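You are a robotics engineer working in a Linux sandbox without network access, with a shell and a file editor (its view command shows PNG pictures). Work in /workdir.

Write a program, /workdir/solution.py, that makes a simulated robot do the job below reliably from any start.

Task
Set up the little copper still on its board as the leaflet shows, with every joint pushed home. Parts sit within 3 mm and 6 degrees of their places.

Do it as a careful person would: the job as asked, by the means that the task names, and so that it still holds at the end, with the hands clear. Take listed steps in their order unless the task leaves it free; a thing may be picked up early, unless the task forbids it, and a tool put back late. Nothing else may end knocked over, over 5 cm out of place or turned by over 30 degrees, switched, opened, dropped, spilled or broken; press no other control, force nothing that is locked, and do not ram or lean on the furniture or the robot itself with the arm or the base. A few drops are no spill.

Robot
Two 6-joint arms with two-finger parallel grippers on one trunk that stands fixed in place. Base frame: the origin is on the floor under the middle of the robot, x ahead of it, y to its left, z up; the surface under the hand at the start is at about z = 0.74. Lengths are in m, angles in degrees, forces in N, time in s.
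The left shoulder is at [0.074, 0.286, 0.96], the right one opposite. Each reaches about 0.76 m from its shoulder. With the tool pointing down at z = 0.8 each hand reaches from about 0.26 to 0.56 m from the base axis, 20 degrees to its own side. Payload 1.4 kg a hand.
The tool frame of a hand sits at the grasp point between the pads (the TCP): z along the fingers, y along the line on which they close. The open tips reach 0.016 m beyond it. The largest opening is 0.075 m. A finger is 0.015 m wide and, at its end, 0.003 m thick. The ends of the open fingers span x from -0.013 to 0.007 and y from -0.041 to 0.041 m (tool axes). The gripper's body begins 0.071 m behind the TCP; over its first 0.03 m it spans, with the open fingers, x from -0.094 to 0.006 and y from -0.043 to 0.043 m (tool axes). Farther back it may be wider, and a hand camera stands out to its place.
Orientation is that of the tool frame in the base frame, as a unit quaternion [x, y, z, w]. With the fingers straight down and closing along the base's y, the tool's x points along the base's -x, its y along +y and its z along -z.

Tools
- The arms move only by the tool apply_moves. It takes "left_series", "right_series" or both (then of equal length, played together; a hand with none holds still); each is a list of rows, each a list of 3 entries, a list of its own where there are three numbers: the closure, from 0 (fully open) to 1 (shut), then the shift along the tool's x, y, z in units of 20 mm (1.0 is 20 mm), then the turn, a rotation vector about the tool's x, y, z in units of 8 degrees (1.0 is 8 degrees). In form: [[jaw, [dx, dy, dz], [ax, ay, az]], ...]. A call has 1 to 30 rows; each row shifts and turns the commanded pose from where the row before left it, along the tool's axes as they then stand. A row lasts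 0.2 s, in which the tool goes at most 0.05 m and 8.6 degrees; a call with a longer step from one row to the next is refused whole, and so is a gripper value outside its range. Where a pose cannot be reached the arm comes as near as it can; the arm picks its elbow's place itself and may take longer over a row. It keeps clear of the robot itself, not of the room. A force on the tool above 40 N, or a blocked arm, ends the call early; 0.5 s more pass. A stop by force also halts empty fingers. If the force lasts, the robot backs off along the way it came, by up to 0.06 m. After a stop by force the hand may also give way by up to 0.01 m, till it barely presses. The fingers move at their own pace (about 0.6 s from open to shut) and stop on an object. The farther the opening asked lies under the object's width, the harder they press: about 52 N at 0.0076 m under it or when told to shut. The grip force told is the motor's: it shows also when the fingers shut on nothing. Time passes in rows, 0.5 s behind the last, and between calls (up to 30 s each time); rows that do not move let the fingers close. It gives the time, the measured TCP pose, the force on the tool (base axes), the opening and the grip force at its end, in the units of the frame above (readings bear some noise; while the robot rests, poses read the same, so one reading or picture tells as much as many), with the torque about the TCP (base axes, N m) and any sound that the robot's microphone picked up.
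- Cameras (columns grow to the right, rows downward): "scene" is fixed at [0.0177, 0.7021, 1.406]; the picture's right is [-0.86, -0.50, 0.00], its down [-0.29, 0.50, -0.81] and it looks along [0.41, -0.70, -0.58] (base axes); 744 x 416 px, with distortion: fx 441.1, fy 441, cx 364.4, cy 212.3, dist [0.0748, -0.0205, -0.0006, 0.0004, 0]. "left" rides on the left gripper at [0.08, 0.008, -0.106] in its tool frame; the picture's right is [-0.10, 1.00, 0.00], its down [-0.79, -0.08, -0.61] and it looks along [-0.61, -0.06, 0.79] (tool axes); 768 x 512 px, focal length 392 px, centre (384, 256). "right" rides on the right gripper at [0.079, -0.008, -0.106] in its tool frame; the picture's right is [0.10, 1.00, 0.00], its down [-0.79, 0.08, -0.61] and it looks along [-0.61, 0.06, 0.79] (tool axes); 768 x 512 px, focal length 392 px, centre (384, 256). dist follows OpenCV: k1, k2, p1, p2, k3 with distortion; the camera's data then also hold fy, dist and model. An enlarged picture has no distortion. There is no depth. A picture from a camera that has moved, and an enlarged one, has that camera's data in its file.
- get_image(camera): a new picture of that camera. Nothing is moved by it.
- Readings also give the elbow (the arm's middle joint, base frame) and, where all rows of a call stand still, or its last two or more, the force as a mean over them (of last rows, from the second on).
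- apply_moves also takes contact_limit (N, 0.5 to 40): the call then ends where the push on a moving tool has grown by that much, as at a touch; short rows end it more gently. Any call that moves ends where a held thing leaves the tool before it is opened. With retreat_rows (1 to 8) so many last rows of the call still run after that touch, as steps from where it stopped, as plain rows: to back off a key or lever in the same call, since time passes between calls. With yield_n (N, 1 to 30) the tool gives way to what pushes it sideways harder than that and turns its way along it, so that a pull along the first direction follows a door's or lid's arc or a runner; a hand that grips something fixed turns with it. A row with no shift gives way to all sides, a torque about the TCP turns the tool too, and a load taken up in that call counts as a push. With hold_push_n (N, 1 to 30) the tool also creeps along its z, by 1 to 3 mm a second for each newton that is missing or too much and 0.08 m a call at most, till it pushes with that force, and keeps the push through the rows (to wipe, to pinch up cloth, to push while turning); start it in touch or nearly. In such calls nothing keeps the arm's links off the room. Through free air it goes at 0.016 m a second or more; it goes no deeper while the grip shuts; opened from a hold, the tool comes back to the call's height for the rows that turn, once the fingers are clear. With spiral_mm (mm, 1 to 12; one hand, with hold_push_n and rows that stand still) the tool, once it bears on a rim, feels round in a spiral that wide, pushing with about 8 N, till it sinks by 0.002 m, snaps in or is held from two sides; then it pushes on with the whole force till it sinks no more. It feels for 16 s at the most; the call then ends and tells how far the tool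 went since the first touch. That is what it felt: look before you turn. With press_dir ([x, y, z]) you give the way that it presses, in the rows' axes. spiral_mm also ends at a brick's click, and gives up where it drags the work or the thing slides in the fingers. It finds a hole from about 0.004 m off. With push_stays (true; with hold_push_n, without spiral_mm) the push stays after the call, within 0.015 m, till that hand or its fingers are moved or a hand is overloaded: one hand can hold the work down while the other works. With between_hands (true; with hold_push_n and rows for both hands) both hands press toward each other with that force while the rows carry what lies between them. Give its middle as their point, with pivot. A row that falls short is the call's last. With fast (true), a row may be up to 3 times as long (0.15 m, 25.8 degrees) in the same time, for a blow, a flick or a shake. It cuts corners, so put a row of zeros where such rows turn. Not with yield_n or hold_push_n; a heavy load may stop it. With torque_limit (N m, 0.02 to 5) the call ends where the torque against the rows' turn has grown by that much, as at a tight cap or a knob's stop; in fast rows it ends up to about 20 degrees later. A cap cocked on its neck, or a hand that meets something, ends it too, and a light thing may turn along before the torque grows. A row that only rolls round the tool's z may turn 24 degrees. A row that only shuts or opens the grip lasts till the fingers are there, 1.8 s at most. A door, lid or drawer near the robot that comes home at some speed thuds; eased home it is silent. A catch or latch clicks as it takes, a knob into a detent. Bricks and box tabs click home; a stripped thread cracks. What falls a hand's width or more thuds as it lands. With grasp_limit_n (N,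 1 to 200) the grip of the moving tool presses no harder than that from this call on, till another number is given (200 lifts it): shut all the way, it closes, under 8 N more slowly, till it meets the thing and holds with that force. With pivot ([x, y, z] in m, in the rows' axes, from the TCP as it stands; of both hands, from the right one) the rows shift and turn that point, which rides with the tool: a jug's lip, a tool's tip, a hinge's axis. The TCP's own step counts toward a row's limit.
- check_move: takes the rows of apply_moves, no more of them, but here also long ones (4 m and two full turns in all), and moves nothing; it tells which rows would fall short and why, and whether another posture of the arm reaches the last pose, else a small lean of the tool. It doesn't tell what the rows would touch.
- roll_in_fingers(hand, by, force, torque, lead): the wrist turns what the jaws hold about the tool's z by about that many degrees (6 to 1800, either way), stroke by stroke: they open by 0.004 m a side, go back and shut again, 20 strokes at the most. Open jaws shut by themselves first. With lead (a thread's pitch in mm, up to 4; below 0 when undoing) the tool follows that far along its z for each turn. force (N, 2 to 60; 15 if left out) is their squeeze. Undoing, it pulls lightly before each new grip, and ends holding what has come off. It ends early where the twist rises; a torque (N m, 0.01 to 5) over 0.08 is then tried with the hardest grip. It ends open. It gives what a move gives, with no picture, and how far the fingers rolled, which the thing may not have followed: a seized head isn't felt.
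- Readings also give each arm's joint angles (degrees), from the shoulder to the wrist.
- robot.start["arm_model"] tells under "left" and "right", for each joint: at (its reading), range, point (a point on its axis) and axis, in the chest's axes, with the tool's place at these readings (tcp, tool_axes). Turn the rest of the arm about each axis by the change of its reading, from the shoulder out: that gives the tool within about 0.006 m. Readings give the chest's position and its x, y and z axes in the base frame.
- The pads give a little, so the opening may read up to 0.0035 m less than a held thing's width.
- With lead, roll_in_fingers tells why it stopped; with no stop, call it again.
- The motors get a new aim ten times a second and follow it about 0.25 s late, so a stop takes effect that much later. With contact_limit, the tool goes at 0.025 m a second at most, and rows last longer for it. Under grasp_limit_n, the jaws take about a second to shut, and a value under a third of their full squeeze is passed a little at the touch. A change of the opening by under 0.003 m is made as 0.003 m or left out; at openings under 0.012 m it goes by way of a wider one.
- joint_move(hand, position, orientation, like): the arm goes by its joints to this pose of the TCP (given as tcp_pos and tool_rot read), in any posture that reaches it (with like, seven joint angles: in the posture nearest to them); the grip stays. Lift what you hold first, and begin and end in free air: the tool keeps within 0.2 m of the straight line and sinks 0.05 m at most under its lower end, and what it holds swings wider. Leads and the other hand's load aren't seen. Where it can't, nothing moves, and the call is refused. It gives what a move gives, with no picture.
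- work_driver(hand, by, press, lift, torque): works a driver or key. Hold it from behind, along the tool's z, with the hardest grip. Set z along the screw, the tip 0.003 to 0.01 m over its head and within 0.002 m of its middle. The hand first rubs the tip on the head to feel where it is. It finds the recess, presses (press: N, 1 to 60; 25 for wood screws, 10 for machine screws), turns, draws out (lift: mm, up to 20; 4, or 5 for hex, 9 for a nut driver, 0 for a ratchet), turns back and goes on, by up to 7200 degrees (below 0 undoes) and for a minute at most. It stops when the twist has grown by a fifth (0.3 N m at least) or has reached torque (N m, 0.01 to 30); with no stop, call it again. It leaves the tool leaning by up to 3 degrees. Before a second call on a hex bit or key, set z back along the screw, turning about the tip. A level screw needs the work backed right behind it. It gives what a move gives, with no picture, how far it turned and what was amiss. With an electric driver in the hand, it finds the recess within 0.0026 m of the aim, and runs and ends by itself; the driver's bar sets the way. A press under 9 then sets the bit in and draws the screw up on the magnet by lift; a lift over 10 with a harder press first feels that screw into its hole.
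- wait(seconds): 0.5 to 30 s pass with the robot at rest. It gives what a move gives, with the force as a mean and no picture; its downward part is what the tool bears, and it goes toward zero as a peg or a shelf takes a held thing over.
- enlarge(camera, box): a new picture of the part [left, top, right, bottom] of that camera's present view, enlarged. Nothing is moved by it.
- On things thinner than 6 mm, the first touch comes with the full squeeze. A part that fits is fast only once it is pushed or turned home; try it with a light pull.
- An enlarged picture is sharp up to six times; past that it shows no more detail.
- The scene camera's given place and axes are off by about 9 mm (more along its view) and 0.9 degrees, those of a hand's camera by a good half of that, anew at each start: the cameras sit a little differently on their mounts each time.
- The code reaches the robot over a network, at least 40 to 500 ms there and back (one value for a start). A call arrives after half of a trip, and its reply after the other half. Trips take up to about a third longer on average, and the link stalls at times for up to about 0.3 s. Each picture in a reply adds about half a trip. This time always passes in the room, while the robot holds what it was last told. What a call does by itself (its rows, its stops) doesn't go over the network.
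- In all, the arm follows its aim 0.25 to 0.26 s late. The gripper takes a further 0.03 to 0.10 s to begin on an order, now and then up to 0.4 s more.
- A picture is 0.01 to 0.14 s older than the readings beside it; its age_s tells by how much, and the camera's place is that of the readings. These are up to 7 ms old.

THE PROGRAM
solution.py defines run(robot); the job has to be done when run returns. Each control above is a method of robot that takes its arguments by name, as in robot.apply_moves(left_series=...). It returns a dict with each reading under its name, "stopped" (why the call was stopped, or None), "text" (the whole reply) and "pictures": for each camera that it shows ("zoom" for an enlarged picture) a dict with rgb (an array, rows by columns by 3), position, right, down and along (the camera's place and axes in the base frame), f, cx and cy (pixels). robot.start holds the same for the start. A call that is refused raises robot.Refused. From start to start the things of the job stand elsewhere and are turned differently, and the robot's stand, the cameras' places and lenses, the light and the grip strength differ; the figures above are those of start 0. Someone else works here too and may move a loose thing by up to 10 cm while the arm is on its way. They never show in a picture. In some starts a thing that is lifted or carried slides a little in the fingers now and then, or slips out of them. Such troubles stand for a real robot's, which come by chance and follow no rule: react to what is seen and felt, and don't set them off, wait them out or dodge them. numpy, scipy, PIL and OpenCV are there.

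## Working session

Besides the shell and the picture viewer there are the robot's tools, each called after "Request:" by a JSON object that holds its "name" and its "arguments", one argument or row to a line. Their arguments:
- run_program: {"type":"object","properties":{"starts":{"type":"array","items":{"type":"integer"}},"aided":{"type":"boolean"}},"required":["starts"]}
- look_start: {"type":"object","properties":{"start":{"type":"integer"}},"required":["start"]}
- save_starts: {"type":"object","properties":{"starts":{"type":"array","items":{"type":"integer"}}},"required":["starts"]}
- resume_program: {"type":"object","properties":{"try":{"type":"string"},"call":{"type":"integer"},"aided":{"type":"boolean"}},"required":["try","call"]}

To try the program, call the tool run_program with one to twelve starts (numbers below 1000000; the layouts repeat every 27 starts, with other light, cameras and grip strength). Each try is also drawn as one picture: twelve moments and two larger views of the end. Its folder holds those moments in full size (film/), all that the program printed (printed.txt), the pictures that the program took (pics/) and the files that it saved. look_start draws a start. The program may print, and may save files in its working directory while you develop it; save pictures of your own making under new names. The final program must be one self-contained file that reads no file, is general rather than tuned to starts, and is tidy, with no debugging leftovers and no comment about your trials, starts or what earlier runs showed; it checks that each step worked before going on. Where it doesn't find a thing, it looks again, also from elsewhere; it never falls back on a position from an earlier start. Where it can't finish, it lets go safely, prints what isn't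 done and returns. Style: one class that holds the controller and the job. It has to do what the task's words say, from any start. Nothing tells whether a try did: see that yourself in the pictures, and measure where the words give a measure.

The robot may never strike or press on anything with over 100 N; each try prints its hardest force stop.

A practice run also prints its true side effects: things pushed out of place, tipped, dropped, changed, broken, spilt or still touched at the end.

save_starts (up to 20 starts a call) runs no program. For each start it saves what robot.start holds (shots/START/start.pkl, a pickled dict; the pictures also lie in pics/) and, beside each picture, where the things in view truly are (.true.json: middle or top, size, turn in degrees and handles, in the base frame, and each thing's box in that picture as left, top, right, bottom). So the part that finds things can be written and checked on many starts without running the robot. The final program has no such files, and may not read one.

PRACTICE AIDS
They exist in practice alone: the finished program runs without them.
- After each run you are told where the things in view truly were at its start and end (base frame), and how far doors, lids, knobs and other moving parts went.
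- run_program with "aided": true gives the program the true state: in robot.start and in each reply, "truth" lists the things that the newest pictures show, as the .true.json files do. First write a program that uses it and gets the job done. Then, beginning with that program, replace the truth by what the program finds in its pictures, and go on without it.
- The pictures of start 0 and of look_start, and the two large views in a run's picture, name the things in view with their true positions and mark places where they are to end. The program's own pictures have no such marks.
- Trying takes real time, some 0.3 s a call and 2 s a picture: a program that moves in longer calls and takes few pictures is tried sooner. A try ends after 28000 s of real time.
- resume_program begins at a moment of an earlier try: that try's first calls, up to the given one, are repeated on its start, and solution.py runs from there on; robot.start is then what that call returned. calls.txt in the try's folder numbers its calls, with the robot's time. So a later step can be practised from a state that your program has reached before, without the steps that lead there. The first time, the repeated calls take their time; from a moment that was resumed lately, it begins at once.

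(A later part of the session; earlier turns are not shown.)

```bash
cd /workdir; cat src/50_arm.py src/60_parts.py
```

```text
# ---------------------------------------------------------------- arms

SIDE = {"left": 1, "right": -1}
OTHER = {"left": "right", "right": "left"}
JOINT_LOW = np.array([-148, -88, 2, -88, 2, -118]) * DEG
JOINT_HIGH = np.array([173, 118, 175, 88, 178, 118]) * DEG
UPPER_ARM, FOREARM, ELBOW_SET = 0.264, np.hypot(0.245, 0.06), np.arctan2(0.06, 0.245)
WRIST_LINK = 0.074
WRIST_TO_TCP = np.array([0.044, 0.0, 0.1663])
TOOL_AHEAD = np.array([[0.0, 0, 1], [0, 1, 0], [-1, 0, 0]])
FOLDED = np.array([0, -15, 80, 70, 90, 0]) * DEG
PARKED = np.array([-55, -10, 90, 70, 90, 0]) * DEG
FULL_OPENING = 0.075
FAR = 0.03
LOCAL_ERROR = spread(0.55 * MM, 0.13 * DEG)
HAND_BALLS = MM * np.array(
    [(x, y, -73, 19) for x in (-81, -57, -33, -9) for y in (-30, -10, 10, 30)] + [(-82, 0, -95, 24)]
    + [(-44, 0, z, 37) for z in (-105, -135)] + [(x, 0, -121, 13) for x in (0, 20, 40, 60)]
    + [(83, y, -116, 22) for y in (-13, 13)], float)
LINK_BALLS = np.array([(t, 0.05) for t in np.arange(0, 1.01, 0.2)] + [(t, 0.045) for t in np.arange(1.2, 2.01, 0.2)]
                      + [(2.5, 0.042), (3, 0.042), (4, 0.045)])


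def arm_foot(hand):
    return np.array([0.06, 0.3 * SIDE[hand], 0.96])


def bearing(hand, point):
    """Direction and distance of a point, in plan, from the foot of an arm."""
    offset = np.asarray(point)[..., :2] - arm_foot(hand)[:2]
    return np.arctan2(offset[..., 1], offset[..., 0]), norm(offset)


def tool_axes(heading, tilt, roll=0.0):
    """The tool leaning by tilt from straight down, its fingers toward heading."""
    return rot(2, heading) @ rot(1, np.pi / 2 - tilt) @ TOOL_AHEAD @ rot(2, roll)


def forward(hand, q):
    """For joint angles q: the tool's pose, and the places of shoulder, elbow, forearm end, wrist and wrist motor."""
    side = SIDE[hand]
    plane = rot(2, -side * q[..., 0])
    fore = q[..., 1] + q[..., 2] - ELBOW_SET
    pitch = q[..., 1] + q[..., 2] + q[..., 3] - np.pi / 2
    joints = [arm_foot(hand) + 0.02 * plane[..., 0]]
    for length, angle in ((UPPER_ARM, q[..., 1]), (FOREARM, fore), (WRIST_LINK, pitch + np.pi / 2), (0.06, pitch)):
        joints.append(joints[-1] + length * (np.sin(angle)[..., None] * plane[..., 0] + np.cos(angle)[..., None] * UP))
    axes = plane @ rot(1, pitch) @ rot(2, side * (q[..., 4] - np.pi / 2)) @ rot(0, -side * q[..., 5]) @ TOOL_AHEAD
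    return pose(axes, joints[3] + axes @ WRIST_TO_TCP), np.stack(joints, -2)


def backward(hand, tool):
    """Joint angles for tool poses, and the room (radians) left to the nearest limit; below 0 is out of reach."""
    side = SIDE[hand]
    wrist = tool[..., :3, 3] - tool[..., :3, :3] @ WRIST_TO_TCP - arm_foot(hand)
    heading = np.arctan2(wrist[..., 1], wrist[..., 0])
    a = rot(2, -heading) @ tool[..., :3, :3] @ TOOL_AHEAD.T
    pitch = wrap(np.arctan2(-a[..., 2, 0], a[..., 0, 0]) - np.pi / 2) + np.pi / 2
    sway, roll = np.arcsin(np.clip(a[..., 1, 0], -1, 1)), np.arctan2(-a[..., 1, 2], a[..., 1, 1])
    x = norm(wrist[..., :2]) - 0.02 - WRIST_LINK * np.cos(pitch)
    z = wrist[..., 2] + WRIST_LINK * np.sin(pitch)
    cos = (x * x + z * z - UPPER_ARM ** 2 - FOREARM ** 2) / (2 * UPPER_ARM * FOREARM)
    bend = np.arccos(np.clip(cos, -1, 1))
    upper = np.arctan2(x, z) - np.arctan2(FOREARM * np.sin(bend), UPPER_ARM + FOREARM * np.cos(bend))
    elbow = bend + ELBOW_SET
    q = np.stack([-side * heading, upper, elbow, pitch - upper - elbow + np.pi / 2, np.pi / 2 + side * sway, -side * roll], -1)
    room = np.minimum(q - JOINT_LOW, JOINT_HIGH - q).min(-1)
    room = np.minimum(room, np.minimum(bend / 3, (70 * DEG - abs(sway))))
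    room = np.minimum(room, (norm(wrist[..., :2]) - 0.05) * 5)
    return q, np.where(abs(cos) < 1, room, -1.0)


def fault_slopes(hand, q):
    """How far the tool is off its reading for each of an arm's possible faults, at their likely size."""
    tool, joints = forward(hand, q)
    tip, foot, axes = tool[..., :3, 3], arm_foot(hand), np.moveaxis(tool[..., :3, :3], -1, 0)
    shoulder, elbow, forearm, wrist, motor = np.moveaxis(joints, -2, 0)
    across = rot(2, -SIDE[hand] * q[..., 0])[..., 1]
    hinges = [(UP, foot, 0.5), (across, shoulder, 1.0), (across, elbow, 0.6), (across, forearm, 2.6),
              (unit(motor - wrist), wrist, 1.5), (axes[2], wrist, 1.6)]
    hinges += [(axis, foot, 0.8) for axis in np.eye(3)] + [(axis, tip, 0.4) for axis in axes]
    slides = [(axis, 7.0) for axis in np.eye(3)] + [(axis, 2.5) for axis in axes]
    columns = [np.concatenate([np.cross(axis, tip - point), axis + 0 * tip], -1) * size * DEG for axis, point, size in hinges]
    columns += [np.concatenate([axis + 0 * tip, 0 * tip], -1) * size * MM for axis, size in slides]
    return np.stack(columns, -1)


def likeness(q, spell, sightings):
    """How much of the error that the faults leave unexplained a posture shares with sighted ones.

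    A spell is a time with the same load, in which the error is more alike.
    """
    apart = (np.square(q[..., None, :] - np.reshape([s.q for s in sightings], (-1, 6))) * (1, 1, 1, 1, 1, 0.3)).sum(-1)
    return np.exp(-apart / 0.5) * np.array([1 + 2 * (s.spell == spell) for s in sightings])


def learn_faults(arm):
    """Regresses the arm's error on all the sightings of its true pose."""
    if arm.sightings:
        arm.slopes = np.vstack([fault_slopes(arm.hand, s.q) for s in arm.sightings])
        alike = np.array([likeness(s.q, s.spell, arm.sightings) for s in arm.sightings])
        noise = block_diag(*[s.noise for s in arm.sightings])
        arm.gain = np.linalg.inv(arm.slopes @ arm.slopes.T + np.kron(alike, LOCAL_ERROR) + noise)
        arm.weights = arm.gain @ np.concatenate([s.error for s in arm.sightings])


def pose_error(arm, q):
    """The expected step from the tool's pose as read to its true pose."""
    local = likeness(q, arm.spell, arm.sightings) @ arm.weights.reshape(-1, 6) @ LOCAL_ERROR
    return fault_slopes(arm.hand, q) @ (arm.slopes.T @ arm.weights) + local


def pose_doubt(arm, q):
    slopes = fault_slopes(arm.hand, q)
    shared = slopes @ arm.slopes.T + np.kron(likeness(q, arm.spell, arm.sightings), LOCAL_ERROR)
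    return slopes @ slopes.T + 3 * LOCAL_ERROR - shared @ arm.gain @ shared.T + spread(0.6 * MM, 0.15 * DEG)


def sighting(q, spell, reading, tool):
    """What the pictures alone told of a fitted tool's error."""
    sharp = np.linalg.inv(tool.cov)
    noise = np.linalg.inv(sharp - np.linalg.inv(tool.prior) + np.linalg.inv(spread(0.05, 10 * DEG)))
    error = difference(tool.mean, reading) + noise @ sharp @ difference(tool.pose, tool.mean)
    return Rec(q=q, spell=spell, error=error, noise=noise + spread(0.25 * MM, 0.07 * DEG))


def true_tool(arm, q):
    return nudged(forward(arm.hand, q)[0], pose_error(arm, q))


def order_for(arm, tool):
    """The pose to command so that the tool truly gets to these poses, its joint angles and their room."""
    order = tool
    for _ in range(2):
        order = nudged(tool, -pose_error(arm, backward(arm.hand, order)[0]))
    return (order, *backward(arm.hand, order))


def strain(q, room):
    """A cost for postures near a limit or with a far turned wrist."""
    cost = 2 * np.clip(1 - room / (14 * DEG), 0, 1) ** 2 + 4 * np.clip(1 - room / (2.5 * DEG), 0, 1)
    cost = cost + 0.5 * (q[..., 4] - np.pi / 2) ** 2 + 0.12 * q[..., 5] ** 2
    return np.where((room > 0.3 * DEG) & (abs(q[..., 0]) < 105 * DEG), cost, np.inf)


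def hand_pieces(tool, opening):
    """The hand as (shape name, pose) pairs."""
    return [("finger+", tool @ pose(position=(0, opening / 2, 0))),
            ("finger-", tool @ pose(position=(0, -opening / 2, 0))), ("palm", tool), ("lens", tool)]


@lru_cache(None)
def finger_points():
    points = []
    for z in (16, 13, 9, 5, 0, -6, -12, -19, -26, -33, -41, -49, -58):
        back, front, inner, outer = (np.interp(-z, -np.array(FINGER)[:, 0], column) for column in np.array(FINGER).T[1:])
        across = np.linspace(back, front, 2 + int((front - back) / (6 if z > -10 else 12)))
        points += [(x, y, z) for x in across for y in (inner, outer)]
    return np.array(points) * MM


def hand_balls(opening):
    """The hand as balls in the tool's frame, rows of x, y, z and radius; those of the fingers are points."""
    finger = np.c_[finger_points() + (0, opening / 2, 0), np.zeros(len(finger_points()))]
    return np.vstack([HAND_BALLS, finger, finger * (1, -1, 1, 1)])


def link_balls(hand, q):
    """The arm's links as balls: first those of the upper arm."""
    joints = forward(hand, q)[1]
    share = np.array([np.interp(LINK_BALLS[:, 0], range(5), column) for column in np.eye(5)]).T
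    centres = share @ joints
    return np.concatenate([centres, np.broadcast_to(LINK_BALLS[:, 1:], centres.shape[:-1] + (1,))], -1)


def arm_balls(hand, q, tool, opening, every):
    """A whole arm as balls, with only some of the fingers' points."""
    fingers = hand_balls(opening)[len(HAND_BALLS)::every]
    return np.vstack([placed_balls(tool, np.vstack([HAND_BALLS, fingers])), link_balls(hand, q)])


def placed_balls(frames, balls):
    centres = apply(frames, balls[:, :3])
    return np.concatenate([centres, np.broadcast_to(balls[:, 3:], centres.shape[:-1] + (1,))], -1)


def gap_to_things(balls, things):
    """The least gap (up to FAR) between each set of balls and the things, which are (name, pose) pairs."""
    flat = balls.reshape(-1, 4)
    gap, low, high = np.full(len(flat), FAR), flat[:, :3].min(0), flat[:, :3].max(0)
    for name, frame in things:
        shape = shape_of(name)
        middle = apply(frame, shape.middle[None])[0]
        if norm(middle - np.clip(middle, low, high)) < shape.radius + FAR + flat[:, 3].max():
            local = apply(inverse(frame), flat[:, :3])
            near = np.flatnonzero(np.maximum(shape.low - local, local - shape.high).max(1) < FAR + flat[:, 3])
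            if len(near):
                gap[near] = np.minimum(gap[near], distance(shape, local[near]) - flat[near, 3])
    return gap.reshape(balls.shape[:-1]).min(-1)


def gap_to_table(balls):
    return (balls[..., 2] - balls[..., 3]).min(-1) - TABLE_Z


def gap_between(balls, others):
    apart = norm(balls[..., :, None, :3] - others[..., None, :, :3]) - balls[..., :, None, 3] - others[..., None, :, 3]
    return apart.min((-1, -2))


def hand_mask(view, opening, margin):
    """The pixels of a hand camera's view that its own hand covers."""
    mask = np.zeros(view.size[::-1], np.uint8)
    for name, frame in hand_pieces(view.carrier.pose, opening)[:2]:
        for piece in SHAPES[name]:
            cover(view, mask, apply(frame, np.array(piece[1]) * MM))
    for half, front in ((opening / MM / 2 + 25, -58), (52, -66)):
        palm = [(x, y, z) for x in (-96, 6) for y in (-half, half) for z in (-85, front)]
        cover(view, mask, apply(view.carrier.pose, np.array(palm) * MM))
    return np.uint8(cv2.distanceTransform(1 - mask, cv2.DIST_L2, 3) <= margin * view.f / 0.11)


def rows_for(poses, jaw):
    """The rows of apply_moves that lead through commanded poses."""
    steps = inverse(poses[:-1]) @ poses[1:]
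    return [[jaw, (step[:3, 3] / 0.02).tolist(), (rotvec(step[:3, :3]) / (8 * DEG)).tolist()] for step in steps]


def between(start, end, count):
    """Poses on the straight way from start to end, without start."""
    return nudged(start, np.outer(np.arange(1, count + 1) / count, difference(end, start)))


def paced(poses, pace, ease):
    """Poses, one for each row, along a way: no step is over pace, and the first and last steps are shorter."""
    steps = [difference(b, a) for a, b in zip(poses, poses[1:])]
    effort = np.r_[0, np.cumsum([max(norm(s[:3]) / pace, norm(s[3:]) / min(7 * DEG, 5 * pace), 1e-9) for s in steps])]
    count = int(np.ceil(effort[-1] + 2 * ease))
    speed = np.minimum(np.minimum(np.arange(1, count + 1), np.arange(count, 0, -1)) / (ease + 1), 1)
    at = np.interp(np.cumsum(speed) / speed.sum() * effort[-1], effort, np.arange(len(poses)))
    index = np.minimum(at.astype(int), len(steps) - 1)
    return np.concatenate([poses[:1], nudged(poses[index], np.array(steps)[index] * (at - index)[:, None])])


# ---------------------------------------------------------------- the parts and how to hold them

def part(base, x, z, entry, over, press, grasps):
    """A part sits at (x, 0, z) on its base, the last entry mm of its way in a socket, and comes in from over mm above.

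    To push it home the soft arm is sent press mm beyond. Grasps are (middle, closing direction, width, force, cost).
    """
    return Rec(base=base, seat=pose(position=(x * MM, 0, z * MM)), entry=entry * MM, over=over * MM, press=press * MM,
               grasps=grasps)


X, Y, Z = (1, 0, 0), (0, 1, 0), (0, 0, 1)
ROUND_TUBE = [(0.151 * np.sin(a), np.cos(a), 0.989 * np.sin(a)) for a in np.arange(-72, 91, 18) * DEG]
PARTS = {
    "cup": part("board", 65, 18, 6.5, 35, 3, [((0, 0, 36), Y, 40.5, 22, 0), ((0, 0, 20), Y, 35, 22, 0.8),
                                              ((0, 0, 5), Y, 32, 22, 0.8)]),
    "burner": part("board", -65, 18, 6.5, 35, 3, [((0, 0, 14), Y, 44, 35, 0), ((0, 0, 16), Y, 44, 35, 0.3),
                                                  ((0, 0, 7), Y, 44, 35, 0.6), ((0, 0, 29.5), Y, 14, 35, 1.6)]),
    "stand": part("board", 65, 18, 10, 65, 3, [((0, 0, 58), Y, 58, 40, 0)]
                  + [((x, 0, z), Y, 58, 60, 0.7) for x, z in ((-30, 56), (30, 56), (-38, 20), (38, 20))]
                  + [((x, 0, 59), X, 29, 60, 0.9) for x in (-31.5, 31.5)]
                  + [((x, y, 61), X, 32, 60, 1.6) for x in (-30, 30) for y in (-5, 5)]
                  + [((x, y, z), X, 16, 60, 1.2) for x in (-38, 38) for y, z in ((-20, 30), (20, 30), (0, 9))]
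                  + [((x, y, 58), Z, 12, 60, 1.2) for x in (-17, 17) for y in (-22, 22)]),
    "furnace": part("board", -65, 18, 6.5, 58, 3, [((0, 47.5, 47), Y, 7, 60, 0), ((0, 45.5, 6), Y, 3, 60, 0.8)]),
    "tub": part("stand", 0, 56, 7.5, 32, 3, [((0, 36.5, 72.5), Y, 5, 60, 0), ((0, 35.5, 75), Y, 8, 60, 2.5),
                                              ((0, 0, 3), Y, 40, 60, 1.0)]),
    "boiler": part("furnace", 0, 42, 10, 34, 4, [((0, 0, 70), Y, 56, 40, 0), ((0, 26.5, 71), Y, 3, 60, 1.5)]),
    "worm": part("tub", 0, 12, 10, 88, 6, [((0, 0, 75), Y, 21, 60, 0), ((0, 0, 45), Y, 44.5, 25, 1.0)]),
    "sieve": part("boiler", 0, 61, 15.5, 40, 4, [((0, 0, 25), Y, 14, 25, 0), ((0, 0, 2), Y, 48.4, 25, 1.0)]),
    "dome": part("boiler", 0, 68, 8, 48, 6, [((0, 0, 55), Y, 21, 60, 0), ((0, 0, 24), Y, 60, 60, 0.6)]),
    "neck": part("dome", 65, 28, 12, 36, 6, [((x, 0, 46 - 0.153 * x), axis, 12, 60, 0.8 * abs(axis[2]) + abs(x) / 40)
                                         for x in (0, -22, 24, 46) for axis in ROUND_TUBE]),
    "thermometer": part("neck", -43.2, 60, 13, 36, 5, [((0, 0, 18.5), Y, 30, 60, 0), ((0, 0, 21), Y, 30, 60, 0.5),
                                                       ((0, 0, 5), Y, 6.4, 60, 1.0)]),
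}
# Where on the pads a grasp's middle may lie, and the cost of that: the nearer to the tips, the sooner it slides out.
PAD_POINTS = [((-6, 0, 0), 0.0), ((-3, 0, 6), 0.25), ((-3, 0, 9), 0.4), ((-3, 0, 12), 0.7), ((-3, 0, 15), 1.4)]
FIXTURES = ["board", "pipe holder", "block"]
SYMMETRY = {"board": 1, "pipe holder": 1, "leaflet": 1, "neck": 1, "stand": 2, "block": 4}
NECK_IN_HOLDER = pose(position=(0, 0, 6 * MM))
APPROACH, LIFT, CRUISE, CARRY = 0.045, 0.035, 0.105, 0.05
GOOD_ENOUGH = 4.5
FEES = {"upright": 2.0, "lying": 3.5, "hand-over": 2.5}
TRIES = 16
SEAT_DOUBT = spread(1.5 * MM, 2.5 * DEG, 2 * MM)
LOOSE_DOUBT = spread(5 * MM, 12 * DEG)
GRIP_DOUBT = np.diag(np.square([2.5 * MM, 1.0 * MM, 2.5 * MM, 2.5 * DEG, 5 * DEG, 2.5 * DEG]))
GRIP_DRIFT = np.diag(np.square([0.7 * MM, 0.2 * MM, 0.7 * MM, 0.3 * DEG, 1 * DEG, 0.3 * DEG]))


def bases_of(name):
    return ["dome", "worm"] if name == "neck" else [PARTS[name].base]


def twins(name, count):
    """The turns about its own axis that leave a part as it was; count of them if it is round."""
    return pose(rot(2, np.linspace(0, 2 * np.pi, SYMMETRY.get(name, count), endpoint=False)))


def open_width(width):
    return min(width + 0.016, FULL_OPENING)


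def release_width(width):
    return min(width + 0.011, FULL_OPENING)


@lru_cache(None)
def grasps_of(name):
    """The tool poses, in a part's frame, in which the fingers hold it without touching it elsewhere."""
    grasps = []
    for middle, closing, width, force, cost in PARTS[name].grasps:
        pads = PAD_POINTS[:None if width > 13 and name not in SYMMETRY else -1]
        for y in np.outer((1, -1) if name in SYMMETRY or middle[1] else (1,), closing):
            down = unit(y[2] * y - UP + (0, 1e-6, 0))
            for angle in np.arange(-180, 180, 10 if name in SYMMETRY else 5) * DEG:
                z = turn(angle * y) @ down
                axes = np.column_stack([np.cross(y, z), y, z])
                for point, extra in pads:
                    frame = pose(axes, (middle - axes @ point) * MM)
                    openings = (width * MM + 3 * MM, (width * MM + open_width(width * MM)) / 2, open_width(width * MM))
                    gaps = [gap_to_things(placed_balls(frame, hand_balls(o)), [(name, np.eye(4))]) for o in openings]
                    if gaps[0] > -0.8 * MM and min(gaps[1:]) > 1.2 * MM:
                        grasps.append(Rec(frame=frame, width=width * MM, force=force, middle=np.array(middle) * MM,
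                                          cost=cost + extra + 0.5 * (1 + z[2])))
    return grasps


@lru_cache(None)
def resting_poses(name):
    """The poses, round the origin and at height 0, in which a part can lie on a table; upright comes first."""
    shape = shape_of(name)
    downs = {"stand": [-UP, UP, X, Y], "neck": [Y, np.negative(Y)]}.get(name, [-UP])
    if name in PARTS and name not in SYMMETRY:
        grid = np.mgrid[1:60:2, 0:1, 0:90].reshape(3, -1).T * MM
        mass = np.average(grid[:, 2], weights=grid[:, 0] * (distance(shape, grid) < 0.5 * MM))
        around = -rot(1, np.arange(20, 181) * DEG)[:, :, 2]
        height = ((shape.skin - mass * UP) @ around.T).max(0)
        downs = downs + [around[k] for k in range(5, len(around)) if k == k - 5 + height[k - 5:k + 6].argmin()]
    frames = [pose(swing(np.array(down), -UP) if down[2] < 0.9999 else rot(0, np.pi)) for down in downs]
    return [shifted(f, -np.r_[apply(f, shape.middle[None])[0, :2], apply(f, shape.skin)[:, 2].min()]) for f in frames]


@lru_cache(None)
def attitudes(name):
    """All the ways, some 15 degrees apart, in which a fallen part may be turned, as poses with its middle at the origin."""
    if name in SYMMETRY:
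        leans = [np.eye(3)] + [rest[:3, :3] for rest in resting_poses(name)]
        turns = [rot(2, yaw) @ lean for lean in leans for yaw in np.arange(0, 360, 10) * DEG]
    else:
        turns = [rot(2, yaw) @ rot(1, lean) for lean in np.arange(0, 181, 15) * DEG
                 for yaw in np.linspace(0, 2 * np.pi, 1 + int(23 * np.sin(lean)), endpoint=False)]
    return pose(turns) @ pose(position=-shape_of(name).middle)


def cheapest_route(start, seat, stops, own):
    """The cheapest way, with up to three stops, as far as the costs at its places are known.

    Gives its cost and its legs: (hand's number, grasp's number, place to take from, place to put).
    """
    places = [seat, *stops]
    least, fees = np.array([place.least for place in places]), np.array([stop.fee for stop in stops])
    remaining, onward = [np.r_[0.0, fees + np.inf]], [own + seat.least]
    for _ in range(3 if stops else 0):
        remaining.append(np.r_[0.0, fees + (least[1:] + onward[-1]).min((1, 2))])
        onward.append(own + (least + remaining[-1][:, None, None]).min(0))
    cost, place, legs = (start.least + onward[-1]).min(), start, []
    while np.isfinite(cost) and place is not seat:
        hand, grasp = np.unravel_index((place.least + onward.pop()).argmin(), place.least.shape)
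        legs.append((hand, grasp, place, places[(least[:, hand, grasp] + remaining.pop()).argmin()]))
        place = legs[-1][-1]
    return cost, legs
```

```bash
cd /workdir; cat src/80_class.py
```

```text
# ---------------------------------------------------------------- the controller

class Trouble(Exception):
    """A step did not work and has to be tried anew."""


class StillBuilder:
    def __init__(self, robot):
        self.robot = robot
        self.random = np.random.default_rng(0)
        self.things = {}
        self.bulk = [("platform", standing(0, 0))]
        self.seated = []
        self.barred = []
        self.lost = set()
        self.retaken = []
        self.searching = True
        self.worker = None
        self.arms = {hand: Rec(hand=hand, sightings=[], spell=0, slopes=np.zeros((0, 18)), gain=np.zeros((0, 0)),
                               weights=np.zeros(0), tool=body(np.eye(4)), jaw=0.0, holds=None, grasp=None,
                               bears=False, failures=[]) for hand in SIDE}
        self.take_readings(robot.start)
        for hand, arm in self.arms.items():
            arm.command = arm.reading
            picture = (robot.start["pictures"] or {}).get(hand)  #DBG
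            if not picture: continue  #DBG
            picture = robot.start["pictures"][hand]
            arm.mount, arm.focal = inverse(arm.reading) @ camera_pose(picture), picture["f"]

    # ------------------------------------------------------------ readings and plain moves

    def call(self, control, **arguments):
        reply = getattr(self.robot, control)(**arguments)
        self.take_readings(reply)
        dbg_call(self, control, arguments, reply)  #DBG
        return reply

    def take_readings(self, reply):
        for hand, arm in self.arms.items():
            if reply.get(hand + "_tcp_pos") is not None:
                arm.reading = pose(Rotation.from_quat(reply[hand + "_tool_rot"]).as_matrix(), reply[hand + "_tcp_pos"])
                arm.q = np.delete(reply[hand + "_joint angles"], 2) * DEG
                arm.width = reply[hand + "_gripper_width"]
                arm.force = np.array(reply.get(hand + "_mean force") or reply[hand + "_contact_force"], float)
                self.predict(arm)

    def predict(self, arm):
        """Sets the tool, and what it holds, where the readings say they truly are."""
        arm.tool.pose = nudged(arm.reading, pose_error(arm, arm.q))
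        if arm.holds:
            self.things[arm.holds].pose = arm.tool.pose @ self.things[arm.holds].mean

    def play(self, arm, poses, **limits):
        """Runs the hand through commanded poses, one a row. Gives the reason if it was stopped."""
        rows = rows_for(poses, arm.jaw)
        for first in range(0, len(rows), 30):
            reply = self.call("apply_moves", **{arm.hand + "_series": rows[first:first + 30]}, **limits)
            arm.command = arm.reading if reply["stopped"] else poses[min(first + 30, len(rows))]
            self.check_grips("left the tool" in (reply["stopped"] or ""))
            if reply["stopped"]:
                return reply["stopped"]
        return None

    def check_grips(self, left=False):
        """Makes sure that a held part is still between the fingers."""
        for arm in self.arms.values():
            name = arm.holds
            if name and (left or arm.width < max(arm.held_width - 4 * MM, 0.4 * arm.held_width)):
                arm.holds, arm.spell = None, arm.spell + 1
                self.lose(name)
                raise Trouble(f"the {name} slipped out of the {arm.hand} hand")

    def slide(self, arm, tool, pace=0.012, **limits):
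        """Moves the tool straight to a true pose."""
        return self.play(arm, paced(np.array([arm.command, order_for(arm, tool)[0]]), pace, 1), **limits)

    def settle(self, arm, tool, tolerance=0.5 * MM):
        """In free air: takes up what the arm has come to rest short of a true pose."""
        for _ in range(3):
            miss = difference(tool, arm.tool.pose)
            if norm(miss[:3]) < tolerance and norm(miss[3:]) < 10 * tolerance:
                break
            arm.command = arm.reading
            self.slide(arm, tool)
        miss = difference(tool, arm.tool.pose)
        if norm(miss[:3]) > 5 * MM or norm(miss[3:]) > 3 * DEG:
            raise Trouble(f"the {arm.hand} hand did not get to its place")

    def open_to(self, arm, width, **limits):
        arm.jaw = float(np.clip(1 - width / FULL_OPENING, 0, 1))
        self.call("apply_moves", **{arm.hand + "_series": [[arm.jaw, [0, 0, 0], [0, 0, 0]]]}, **limits)

    # ------------------------------------------------------------ keeping clear

    def other(self, arm):
        return self.arms[OTHER[arm.hand]]

    def holder(self):
        return next((arm for arm in self.arms.values() if arm.holds), None)

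    def known(self, without=()):
        """The things that are taken to be where they were last seen."""
        return {name: thing for name, thing in self.things.items() if name not in [*without, *self.lost]}

    def lose(self, name):
        """Notes that a thing is not where it was; its last pose is kept as the place to search round."""
        self.lost.add(name)
        self.seated = [other for other in self.seated if other != name]

    def obstacles(self, without=()):
        held = [arm.holds for arm in self.arms.values()]
        return self.bulk + [(name, thing.pose) for name, thing in self.known([*without, *held]).items()]

    def around(self, arm):
        """The obstacles, with the other hand and what it holds among them."""
        other = self.other(arm)
        held = [(other.holds, self.things[other.holds].pose)] if other.holds else []
        return self.obstacles() + hand_pieces(other.tool.pose, other.width) + held

    def hazards(self):
        """The spaces in which things may lie unseen."""
        zones = [("haze", pose(position=self.things[name].pose[:3, 3])) for name in self.lost]
        return zones + [("unknown", standing(0, 0))] * self.searching

    def gaps(self, arm, q, tools, opening, obstacles, load=None, alone=False):
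        """The least gap, for each posture, between the arm (with a load, given as points) and all else."""
        own = hand_balls(opening)
        if load is not None:
            own = np.vstack([own, np.pad(load, ((0, 0), (0, 1)))])
        links = link_balls(arm.hand, q)
        balls = np.concatenate([placed_balls(tools, own), links[:, 5:]], 1)
        gap = np.minimum(gap_to_things(balls, obstacles), gap_to_table(balls))
        coarse = np.concatenate([balls[:, :len(HAND_BALLS)], balls[:, len(HAND_BALLS):len(own):8]], 1)
        gap = np.minimum(gap, gap_between(coarse, links[:, :6]))
        if not alone:
            other = self.other(arm)
            its = arm_balls(other.hand, other.q, other.tool.pose, other.width, 8)
            if other.holds:
                its = np.vstack([its, points_of(other.holds, self.things[other.holds].pose)[::6]])
            gap = np.minimum(gap, gap_between(np.concatenate([coarse, links], 1), its) - 0.015)
        return gap

    def load_of(self, arm):
        return apply(self.things[arm.holds].mean, shape_of(arm.holds).coarse) if arm.holds else None

    def way(self, arm, goal):
        """Joint angles along a free way from where the arm is to the goal's."""
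        start, load = arm.q, self.load_of(arm)
        ends = np.array([start, goal])
        tips = true_tool(arm, ends)
        groups = [(things, self.gaps(arm, ends, tips, arm.width, things, load)) for things in (self.obstacles(), self.hazards()) if things]

        def leg(a, b):
            return a + np.linspace(0, 1, 2 + int(abs(b - a).max() / (3 * DEG) + norm(b[:3] - a[:3]) / (3 * DEG)))[1:, None] * (b - a)

        def free(vias):
            q = np.vstack([start] + [leg(a, b) for a, b in zip([start, *vias], [*vias, goal])])
            for some in (q[::5], q):
                tools = true_tool(arm, some)
                from_ends = norm(tools[:, None, :3, 3] - tips[:, :3, 3])
                for things, room in groups:
                    wanted = np.minimum((room - 2 * MM + 0.15 * from_ends).min(1), 0.018)
                    if (self.gaps(arm, some, tools, arm.width, things, load) < wanted).any():
                        return None
            return q

        def raised(q, height):
            above, spare = backward(arm.hand, shifted(forward(arm.hand, q)[0], height * UP))
            return above if spare > 2 * DEG else q - (0, 2.2 * height, 0, 0, 0, 0)

        lowest = [min(apply(tip, points)[:, 2].min() for points in (finger_points(), load) if points is not None) for tip in tips]
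        clear = np.clip(np.minimum(TABLE_Z + (CARRY if arm.holds else CRUISE) - np.array(lowest), norm(tips[1, :2, 3] - tips[0, :2, 3])), 0, None)
        lifts = [sorted({0, low, low / 2, low + 0.04, low + 0.1, low + 0.16}) for low in clear]
        heights = sorted(((a, b) for a in lifts[0] for b in lifts[1]),
                         key=lambda pair: sum(pair) + 9 * np.clip(clear - pair, 0, None).sum())
        choices = [[raised(start, a), raised(goal, b)] for a, b in heights]
        for _ in range(80):
            via = (start + goal + FOLDED) / 3 + self.random.normal(0, (0.5, 0.35, 0.3, 0.3, 0.2, 0.4))
            first, last = self.random.choice((0, 0.05, 0.12), 2)
            choices.append([raised(start, first), np.clip(via, JOINT_LOW + 0.2, JOINT_HIGH - 0.2), raised(goal, last)])
        for vias in choices:
            if (backward(arm.hand, forward(arm.hand, np.array(vias))[0])[1] > 0).all() and (q := free(vias)) is not None:
                return q
        return None

    def travel(self, arm, tool):
        """Takes the tool through free air to a true pose."""
        self.follow(arm, order_for(arm, tool)[1])
        self.settle(arm, tool, 2.5 * MM)

    def follow(self, arm, goal):
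        q = self.way(arm, goal)
        if q is None:
            raise Trouble(f"no free way for the {arm.hand} hand")
        poses = forward(arm.hand, q)[0]
        if self.play(arm, paced(np.concatenate([poses, poses[-1:]]), 0.025 if arm.holds else 0.035, 2)):
            raise Trouble(f"the {arm.hand} arm met something on its way")

    def park(self, arm):
        if norm(arm.q - PARKED) > 0.1:
            self.follow(arm, PARKED)

    # ------------------------------------------------------------ looking

    def view_of(self, arm, picture, carrier):
        view, other = make_view(picture, carrier, arm.mount), self.other(arm)
        view.hidden = hand_mask(view, arm.width + MM * bool(arm.holds), 1.5 * MM)
        for ball in link_balls(other.hand, other.q):
            cover(view, view.hidden, ball[None, :3], 1.15 * ball[3])
        view.screens = [(name, frame, 2 * MM) for name, frame in hand_pieces(other.tool.pose, other.width)]
        return view

    def snap(self, arm):
        """A view of a hand's camera; its carrier is the tool, expected where the readings say."""
        picture = self.call("get_image", camera=arm.hand)["pictures"][arm.hand]
        arm.tool.mean, arm.tool.prior = arm.tool.pose.copy(), pose_doubt(arm, arm.q) + arm.bears * spread(2 * MM, 0.4 * DEG)
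        return self.view_of(arm, picture, arm.tool)

    def close_up(self, arm, view, points):
        """An enlarged view of the points, or None if they do not show."""
        pixels, depth = project(view, points)
        pixels = pixels[(depth > 0.03) & (pixels > 0).all(1) & (pixels < view.size).all(1)]
        if len(pixels) < 3:
            return None
        half = np.maximum(np.ptp(pixels, axis=0) / 2 + 8, (64, 43))
        middle = (pixels.min(0) + pixels.max(0)) / 2
        box = np.clip(np.r_[middle - half, middle + half], 0, np.tile(view.size, 2))
        picture = self.call("enlarge", camera=arm.hand, box=[int(v) for v in box])["pictures"]["zoom"]
        return self.view_of(arm, picture, arm.tool)

    def look(self, arms, focus=None):
        """Takes pictures (also enlarged ones of the focus points) and brings hands and things into line with them."""
        views, resting = [self.snap(arm) for arm in arms], self.known()
        self.check_grips()
        support = fit(views, resting, (6, 4, 3, 2))
        for arm in arms:
            if arm.holds and backing(support, arm.holds)[1] < 0.6:
                self.find_in_hand(arm, views, backing(support, arm.holds)[1])
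                fit(views, resting, (4, 3, 2, 1.5))
        close = [] if focus is None else [self.close_up(arm, view, focus) for arm, view in zip(arms, views)]
        close = [view for view in close if view is not None]
        support = fit(views + close, resting, (6, 4, 3, 2, 1.5, 1.5) if close else (1.5, 1.2))
        for k, arm in enumerate(arms):
            length, share = backing({key: v for key, v in support.items() if key[0] == k and key[1] != arm.holds})
            if length > 150 and share > 0.4 and not arm.bears:
                arm.sightings = arm.sightings[-70:] + [sighting(arm.q, arm.spell, arm.reading, arm.tool)]
                learn_faults(arm)
        dbg_look(self, arms, views + close, resting, support)  #DBG
        self.remember(resting, support)
        return views + close, support

    def remember(self, things, support):
        """Makes the fitted poses the ones to expect, and notes which things were not where they should be."""
        for name, thing in things.items():
            length, share = backing(support, name)
            if name in [arm.holds for arm in self.arms.values()]:
                if share > 0.35:
                    thing.mean, thing.prior = inverse(thing.parent.pose) @ thing.pose, thing.cov + GRIP_DRIFT
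            elif thing.parent is None:
                if length > 100 and share < 0.3:
                    self.lose(name)
                    thing.pose = thing.mean.copy()
                elif length > 20:
                    step = difference(thing.pose, thing.mean) * (1, 1, 0, 0, 0, 1)
                    thing.mean = nudged(thing.mean, step) if is_level(thing.mean) else thing.pose.copy()
                    thing.prior = table_doubt(thing.mean, 0.7 * MM, 0.7 * DEG)
        for arm in self.arms.values():
            self.predict(arm)

    def find_in_hand(self, arm, views, share):
        """Searches for a part that may have slid or turned between the pads: for a pose that shows a better share."""
        name, thing, tool = arm.holds, self.things[arm.holds], arm.tool.pose
        pivot = pose(position=apply(thing.mean, arm.grasp.middle[None])[0])
        turns = np.mgrid[-12:13:12, -48:49:8, 0:1].reshape(3, -1).T * DEG
        slides = np.mgrid[-16:17:2, 0:1, -8:19:2].reshape(3, -1).T * MM
        frames = tool @ pivot @ pose(turn(turns)) @ inverse(pivot) @ thing.mean
        shifts = np.tile(slides @ tool[:3, :3].T, (len(turns), 1, 1))
        axes, others = np.kron(np.eye(2), tool[:3, :3]), self.known([name])
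        finds = [try_place(views, name, frame, others, axes @ GRIP_DOUBT @ axes.T)
                 for frame in [thing.pose] + hunt(views, name, frames, shifts, 8, 0.1 * norm(turns)[:, None] + 2 * norm(slides))]
        best = best_of(finds)
        log("in hand", name, " ".join("%.2f/%.0f" % (f.support, f.length) for f in finds), difference(inverse(tool) @ best.pose, thing.mean) * np.repeat((1000, 1 / DEG), 3))  #DBG
        if best.support > max(share + 0.05, 0.4):
            thing.pose, thing.mean, thing.prior = best.pose, inverse(tool) @ best.pose, GRIP_DOUBT

    def vantage(self, arm, point, rises, ranges, worth, tries=25):
        """A true tool pose, clear of everything, from which the camera sees the point well."""
        count, uniform = 4000, self.random.uniform
        rise, far = uniform(*rises, count) * DEG, uniform(*ranges, count)
        where = np.c_[uniform(-0.45, 0.45, count), uniform(-0.48, -0.3, count), np.ones(count)]
        facing = tool_axes(bearing(arm.hand, point)[0] + uniform(-2, 2, count), np.pi / 2 - rise - 16 * DEG, uniform(-0.5, 0.5, count))
        eye = point - far[:, None] * unit(np.einsum("nij,nj->ni", facing @ arm.mount[:3, :3], where))
        tools = pose(facing, eye - facing @ arm.mount[:3, 3])
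        _, q, room = order_for(arm, tools)
        costs = strain(q, room) + 2 * far + 0.15 * norm(q - arm.q) + 0.3 * abs(where[:, 0])
        order = [k for k in np.argsort(costs)[:600] if np.isfinite(costs[k])]
        best, obstacles = (np.inf, None), self.obstacles() + self.hazards()
        for some in np.array_split(self.random.permutation(order), 20):
            if len(some) and tries > 0:
                for k in some[self.gaps(arm, q[some], tools[some], arm.width, obstacles) > 0.015][:4]:
                    tries -= 1
                    best = min(best, (costs[k] - worth(self.sketch(arm, tools[k])), tools[k]), key=lambda pair: pair[0])
        return best[1]

    def sketch(self, arm, tool):
        """The view, without a picture, that a hand's camera would have from a pose."""
        blank = {"rgb": np.zeros((64, 96, 3), np.uint8), "f": arm.focal / 8, "cx": 48, "cy": 32}
        return self.view_of(arm, blank, body(tool))

    def shown_share(self, view, name, frame, zone=None):
        """The share of a thing's edges, of those near the points zone if given, that nothing hides in the view."""
        others = [(n, thing.pose, 0.0) for n, thing in self.known([name]).items()]
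        bare = altered(view, screens=[], hidden=0 * view.hidden, f=view.f / 4)
        lengths = []
        for edges in (visible_edges(view, name, frame, others), visible_edges(bare, name, frame)):
            near = 1 if zone is None else norm(apply(frame, edges.points)[:, None] - zone).min(1, initial=9) < 0.02
            lengths.append((edges.lengths * edges.trust * near).sum())
        return lengths[0] / (lengths[1] + 1e-6)
```

```bash
cd /workdir; cat src/83_plan.py src/86_job.py
```

```text
    # ------------------------------------------------------------ choosing grasps

    def place(self, name, frame, grasps, over=LIFT, opening=open_width, rough=False):
        """A pose of a part, with a cost for each hand, twin and grasp; nearness to things is added when it matters."""
        frames = frame @ twins(name, 12 if rough else 36)
        tools = frames[:, None] @ np.array([grasp.frame for grasp in grasps])
        costs = np.full((2,) + tools.shape[:2], np.inf, np.float32)
        tip = np.array([open_width(grasp.width) / 2 for grasp in grasps]) * abs(tools[..., 2, 1]) - 0.016 * tools[..., 2, 2]
        likely = (tools[..., 2, 2] < 0.6) & (tools[..., 2, 3] - tip > TABLE_Z)
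        likely[likely] = gap_to_table(placed_balls(tools[likely], HAND_BALLS[[0, 3, 12, 15, -2, -1]])) > 0
        tools = tools[likely]
        for cost, arm in zip(costs, self.arms.values()):
            if len(tools):
                posture = backward(arm.hand, tools) if rough else order_for(arm, tools)[1:]
                tried = [2 * np.exp(-np.square((tools - tool) * (2, 2, 2, 20)).sum((1, 2))) for tool in arm.failures]
                roll = abs(posture[0][:, 5] - arm.q[5]) * bool(arm.holds)
                cost[likely] = strain(*posture) + 2 * tools[:, 2, 1] ** 2 + 0.1 * roll + sum(tried)
        return Rec(name=name, frames=frames, costs=costs, least=costs.min(1), checked=np.isinf(costs), over=over,
                   opening=opening, fee=FEES["upright" if is_level(frame) else "lying"])

    def nearness(self, arm, tools, opening, obstacles):
        """A cost for the nearness to things and limits on a way of the tool."""
        _, q, room = order_for(arm, tools)
        if room.min() < 0 or (gap := self.gaps(arm, q, tools, opening, obstacles, alone=True).min()) < -0.5 * MM:
            return np.inf
        return np.interp(gap / MM, (-0.5, 1.1, 1.2, 4, 9), (8, 3, 0.6, 0.25, 0)) + 0.25 * strain(q, room).max()

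    def way_in(self, arm, tool, opening, obstacles):
        """Where the open fingers best come from to a grasp, from above or from behind: its cost and direction."""
        above = unit(UP - tool[2, 1] * tool[:3, 1] - 0.15 * tool[:3, 2])
        best = (np.inf, -tool[:3, 2])
        for fee, direction in ((0.0, above), (0.3, unit(above - tool[:3, 2])), (0.4, -tool[:3, 2])):
            if fee < best[0]:
                tools = shifted(tool, np.outer((0, 0.008, 0.02, APPROACH), direction))
                best = min(best, (fee + self.nearness(arm, tools, opening, obstacles), direction), key=lambda way: way[0])
        return best

    def check_grasp(self, place, hand, grasps, number):
        """Adds the cost of nearness for a grasp's best twin at a place. Gives whether that was still to do."""
        index = (hand, place.costs[hand, :, number].argmin(), number)
        if place.checked[index]:
            return False
        arm, grasp, frame = list(self.arms.values())[hand], grasps[number], place.frames[index[1]]
        tool, obstacles = frame @ grasp.frame, self.obstacles([place.name])
        cost = self.nearness(arm, shifted(tool, np.outer((0, 0.5, 1), place.over * UP)), grasp.width, obstacles)
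        if np.isfinite(cost):
            cost += self.way_in(arm, tool, place.opening(grasp.width), obstacles + [(place.name, frame)])[0]
        place.costs[hand, ~place.checked[hand, :, number], number] += 0.1 * min(cost, 2)
        place.costs[index] += cost
        place.checked[index], place.least[hand, number] = True, place.costs[hand, :, number].min()
        return True

    def seat_of(self, name):
        """The pose that a part has to end in."""
        if name == "neck":
            ends = [apply(self.things[n].pose, np.array([[0, 0, z * MM]]))[0] for n, z in (("dome", 49), ("worm", 70))]
            along = ends[1] - ends[0]
            return pose(rot(2, np.arctan2(along[1], along[0])), np.r_[np.mean(ends, 0)[:2], ends[0][2] - 21 * MM])
        return self.things[PARTS[name].base].pose @ PARTS[name].seat

    def lift_for(self, name):
        """How far a part has to rise to be free: more if it lies on its base."""
        return LIFT if self.things[name].parent is None else PARTS[name].over

    def free_spots(self, name):
        """Places on the table, handy for the arms, where a part may be put down for a new grasp."""
        spots = np.array([(x, y, TABLE_Z) for x in np.arange(0.3, 0.6, 0.02) for y in np.arange(-0.5, 0.51, 0.02)])
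        balls = np.c_[spots + 0.015 * UP, np.full(len(spots), shape_of(name).radius + 0.005)]
        gap = gap_to_things(balls[:, None], self.obstacles([name]))
        chosen = []
        for wish in [(x, y) for x in (0.34, 0.48) for y in (-0.35, -0.15, 0.0, 0.15, 0.35)]:
            cost = np.where(gap > 0.005, norm(spots[:, :2] - wish) - 3 * gap, np.inf)
            if cost.min() < 0.1 and all(norm(spots[cost.argmin()] - spot) > 0.05 for spot in chosen):
                chosen.append(spots[cost.argmin()])
        return chosen

    def stops_for(self, name, grasps):
        """The places in which a part may be laid on the table to be taken anew."""
        return [self.place(name, standing(*spot[:2], yaw) @ rest, grasps, rough=True)
                for spot in self.free_spots(name) for rest in resting_poses(name)
                for yaw in np.arange(0, 1 if is_level(rest) and name not in SYMMETRY else 360, 45) * DEG]

    def route(self, start, seat, stops, grasps, own, limit):
        """The cheapest route and its cost; what it rests on is checked, unless that cost is over the limit."""
        for _ in range(4000):
            cost, legs = cheapest_route(start, seat, stops, own)
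            if cost > limit or not any([self.check_grasp(place, hand, grasps, number)
                                        for hand, number, *places in legs for place in places]):
                return cost, legs
        return np.inf, []

    def meeting_cost(self, name, frame, arms, tools, grasps):
        """A cost for the nearness of two hands that are on one part in the air, to each other and to all else."""
        obstacles, widths = self.obstacles([name]), [open_width(grasp.width) for grasp in grasps]
        balls = [arm_balls(arm.hand, backward(arm.hand, tool)[0], tool, width, 3) for arm, tool, width in zip(arms, tools, widths)]
        apart = gap_between(*balls)
        balls = np.vstack(balls + [points_of(name, frame)])
        if apart < 0.012 or min(gap_to_things(balls, obstacles), gap_to_table(balls)) < 0.025:
            return np.inf
        return np.interp(apart, (0.012, 0.035), (1.5, 0)) + sum(
            self.way_in(arms[k], tools[k], widths[k], obstacles + [(name, frame)] + hand_pieces(tools[1 - k], widths[1 - k]))[0]
            for k in (0, 1))

    def pairs_apart(self, name, grasps, ends, own):
        """Random pairs of grasps, cheap at the two ends, that leave room for two hands; and the second's twins."""
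        odds = [np.exp(-0.7 * np.float64(own + place.least[hand])) for place, hand in ends]
        if not all(map(np.sum, odds)):
            return [], []
        numbers = np.array([self.random.choice(len(grasps), 6000, p=chance / chance.sum()) for chance in odds]).T
        holds, turns = np.array([grasp.frame for grasp in grasps])[numbers], self.random.choice(twins(name, 12), len(numbers))
        balls = np.vstack([HAND_BALLS, hand_balls(0.03)[len(HAND_BALLS)::24]])
        apart = gap_between(*(np.float32(placed_balls(tools, balls)) for tools in (holds[:, 0], turns @ holds[:, 1]))) > 0.018
        return numbers[apart], turns[apart]

    def hand_over(self, hand, start, seat, grasps, own, best):
        """The cheapest of the best plan so far and of many random ways to pass the part to the other hand in the air."""
        name, count, uniform = start.name, 30000, self.random.uniform
        arms, ends = list(self.arms.values())[::1 - 2 * hand], [(start, hand), (seat, 1 - hand)]
        numbers, turns = self.pairs_apart(name, grasps, ends, own)
        if not len(numbers):
            return best
        chosen = self.random.integers(len(numbers), size=count)
        numbers, turns = numbers[chosen], turns[chosen]
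        holds = np.array([grasp.frame for grasp in grasps])[numbers]
        axes = tool_axes(SIDE[arms[0].hand] * uniform(-1.9, 0.3, count), uniform(0, 1.8, count), uniform(-2, 2, count))
        frames = pose(axes, uniform((0.28, -0.2, 0.82), (0.52, 0.2, 1.0), (count, 3))) @ inverse(holds[:, 0])
        tools = np.stack([frames @ holds[:, 0], frames @ turns @ holds[:, 1]], 1)
        in_air = FEES["hand-over"] + 5 * (tools[:, 0, 2, 3] - 0.82) + sum(
            0.5 * strain(*backward(arm.hand, tools[:, k])) for k, arm in enumerate(arms))

        def total(k):
            return in_air[k] + sum(own[n] + place.least[side, n] for (place, side), n in zip(ends, numbers[k].T))

        for k in np.argsort(total(np.arange(count)))[:1500]:
            if total(k) < best.cost:
                in_air[k] += self.meeting_cost(name, frames[k], arms, tools[k], [grasps[n] for n in numbers[k]])
            while total(k) < best.cost:
                if not any([self.check_grasp(place, side, grasps, n) for (place, side), n in zip(ends, numbers[k])]):
                    onward = Rec(arm=arms[1], grasp=grasps[numbers[k, 1]], twin=turns[k])
                    best = Rec(cost=total(k), hand=hand, number=numbers[k, 0], goal=frames[k], to="hand", onward=onward)
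        return best

    def first_place(self, name):
        """A part's grasps, their own costs and its present place; if it is held, only the grasp it has will do there."""
        thing, grasps, arm = self.things[name], grasps_of(name), self.holder()
        if arm:
            grasps = grasps + [altered(arm.grasp, frame=inverse(thing.mean))]
        start = self.place(name, thing.pose, grasps, self.lift_for(name))
        if arm:
            start.checked[:], start.least[:], start.least[list(SIDE).index(arm.hand), -1] = True, np.inf, 0.0
        return grasps, np.array([grasp.cost for grasp in grasps], np.float32), start

    def plan(self, name, aside=False):
        """Chooses hand and grasp for a part, and where it goes: to its seat, or to the table or the other hand first.

        A part that is to be set aside goes to the table. Gives None if there is no way.
        """
        (grasps, own, start), best = self.first_place(name), Rec(cost=np.inf, hand=None)

        def better(end, stops, limit):
            cost, legs = self.route(start, end, stops, grasps, own, limit)
            if cost >= limit:
                return best
            hand, number, _, put = legs[0]
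            return Rec(cost=cost + aside * end.fee, hand=hand, number=number, to="table" if aside or put is not end else "seat",
                       goal=put.frames[put.costs[hand, :, number].argmin()])

        if aside:
            for stop in self.stops_for(name, grasps):
                best = better(stop, [], best.cost - stop.fee)
        else:
            seat = self.place(name, self.seat_of(name), grasps, PARTS[name].over, release_width)
            best = better(seat, [], GOOD_ENOUGH)
            if best.hand is None:
                for hand in (0, 1):
                    best = self.hand_over(hand, start, seat, grasps, own, best)
                best = better(seat, self.stops_for(name, grasps), best.cost)
        if best.hand is None:
            return None
        best.arm, best.grasp = list(self.arms.values())[best.hand], grasps[best.number]
        best.twin = inverse(self.things[name].pose) @ start.frames[start.costs[best.hand, :, best.number].argmin()]
        dbg_plan(self, name, best)  #DBG
        return best

    def grasp_cost(self, name):
        """The cost of the cheapest grasp of a part where it lies."""
        grasps, own, start = self.first_place(name)
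        while True:
            costs = own + start.least
            hand, number = np.unravel_index(costs.argmin(), costs.shape)
            if not self.check_grasp(start, hand, grasps, number):
                return costs.min()

    def barred_parts(self):
        """The parts that can be grasped now, but hardly once the parts before them are in their places."""
        things, later = self.things, {}
        self.things = dict(things)
        for name in PARTS:
            if name in self.known() and name != "neck":
                later[name] = self.grasp_cost(name)
            self.things[name] = body(self.seat_of(name))
        self.things = things
        log("later", {n: round(float(c), 1) for n, c in later.items()})  #DBG
        return [name for name, cost in later.items() if cost > GOOD_ENOUGH and cost > self.grasp_cost(name) + GOOD_ENOUGH]

    # ------------------------------------------------------------ the job

    def next_part(self):
        return next((name for name in PARTS if name not in self.seated), None)

    def trace(self, name):
        """Looks once for a thing that is not needed now, since it may lie in the way; if it does not show, it is forgotten."""
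        self.attempt(self.refind, name)
        if name in self.lost:
            self.lost.remove(name)
            del self.things[name]

    def advance(self, name):
        """Takes the next step with a part: finds it, or takes it to its place or to a stop on the way there."""
        if "board" not in self.known():
            return self.refind("board")
        if not self.holder():
            if name not in self.known():
                return self.refind(name)
            if self.lost:
                return self.trace(min(self.lost))
            plan = self.plan(name, aside=name in self.barred)
            if plan is None:
                self.lose(name)
                raise Trouble(f"no grasp takes the {name} to its place")
            self.pick(name, plan)
        arm = self.holder()
        plan = self.plan(name) if arm.holds == name and name not in self.barred else None
        if plan is None:
            self.barred = [other for other in self.barred if other != name]
            return self.set_aside(arm)
        if plan.to == "seat":
            return self.seat(arm, name, plan.goal)
        if plan.to == "hand":
            return self.pass_on(arm, plan)
        self.park(self.other(arm))
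        return self.put_down(arm, plan.goal)

    def attempt(self, step, *arguments):
        """Runs a step. Gives what went wrong, or None."""
        try:
            step(*arguments)
        except (Trouble, self.robot.Refused) as trouble:
            log("TROUBLE", step.__name__, trouble)  #DBG
            return str(trouble)
        return None

    def recover(self, again):
        """Gets the hands clear after a trouble; if it is the same trouble again, the empty ones go out of the way."""
        for arm in sorted(self.arms.values(), key=lambda arm: bool(arm.holds)):
            self.attempt(self.draw_back, arm)
            if again and not arm.holds:
                self.attempt(self.park, arm)

    def assemble(self):
        """Keeps at the first part that is not home till all are; the barred ones are brought near beforehand."""
        steps, trouble = [], None
        while name := next(iter(self.barred), self.next_part()):
            if name not in steps:
                dbg_save(self, name)  #DBG
                for arm in self.arms.values():
                    arm.failures.clear()
            steps.append(name)
            if steps.count(name) > TRIES:
                raise Trouble(trouble or f"the {name} could not be taken in a way that fits its place")
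            if failed := self.attempt(self.advance, name):
                self.recover(failed == trouble)
                trouble = failed

    def inspect(self):
        """Looks at the whole still from both sides, and makes sure that the parts which show are still home."""
        points = np.vstack([apply(self.things[name].pose, shape_of(name).coarse) for name in PARTS])
        for arm in self.arms.values():
            self.open_to(arm, 0.0, grasp_limit_n=10)
            tool = self.vantage(arm, points.mean(0), (10, 35), (0.3, 0.45), lambda view: sum(
                self.shown_share(view, name, self.things[name].pose) for name in PARTS), 10)
            if tool is not None:
                self.attempt(self.travel, arm, tool)
        views, _ = self.look(list(self.arms.values()), points)
        for name in PARTS:
            find = self.on_seat(name, views)
            if find.length > 250 and not (find.support > 0.25 and is_home(difference(find.pose, self.aligned(name, find.pose)))):
                self.seated.remove(name)

    def build(self):
        if dbg_resume(self): return self.assemble(), self.inspect()  #DBG
        self.find_things(self.survey())
        for name in [*PARTS, *FIXTURES]:
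            if name not in self.known():
                self.trace(name)
        self.barred = self.barred_parts()
        self.assemble()
        self.inspect()

    def work(self):
        trouble = self.attempt(self.build)
        if self.holder():
            self.set_aside(self.holder())
        for arm in self.arms.values():
            self.attempt(self.park, arm)
        missing = [name for name in PARTS if name not in self.seated]
        if missing:
            print(f"Not done: {', '.join(missing)} not in place" + (f" ({trouble})." if trouble else "."))
        else:
            print("The still is set up." + (f" The last look failed: {trouble}." if trouble else ""))


def run(robot):
    return dbg_run(StillBuilder(robot))  #DBG
    StillBuilder(robot).work()
```

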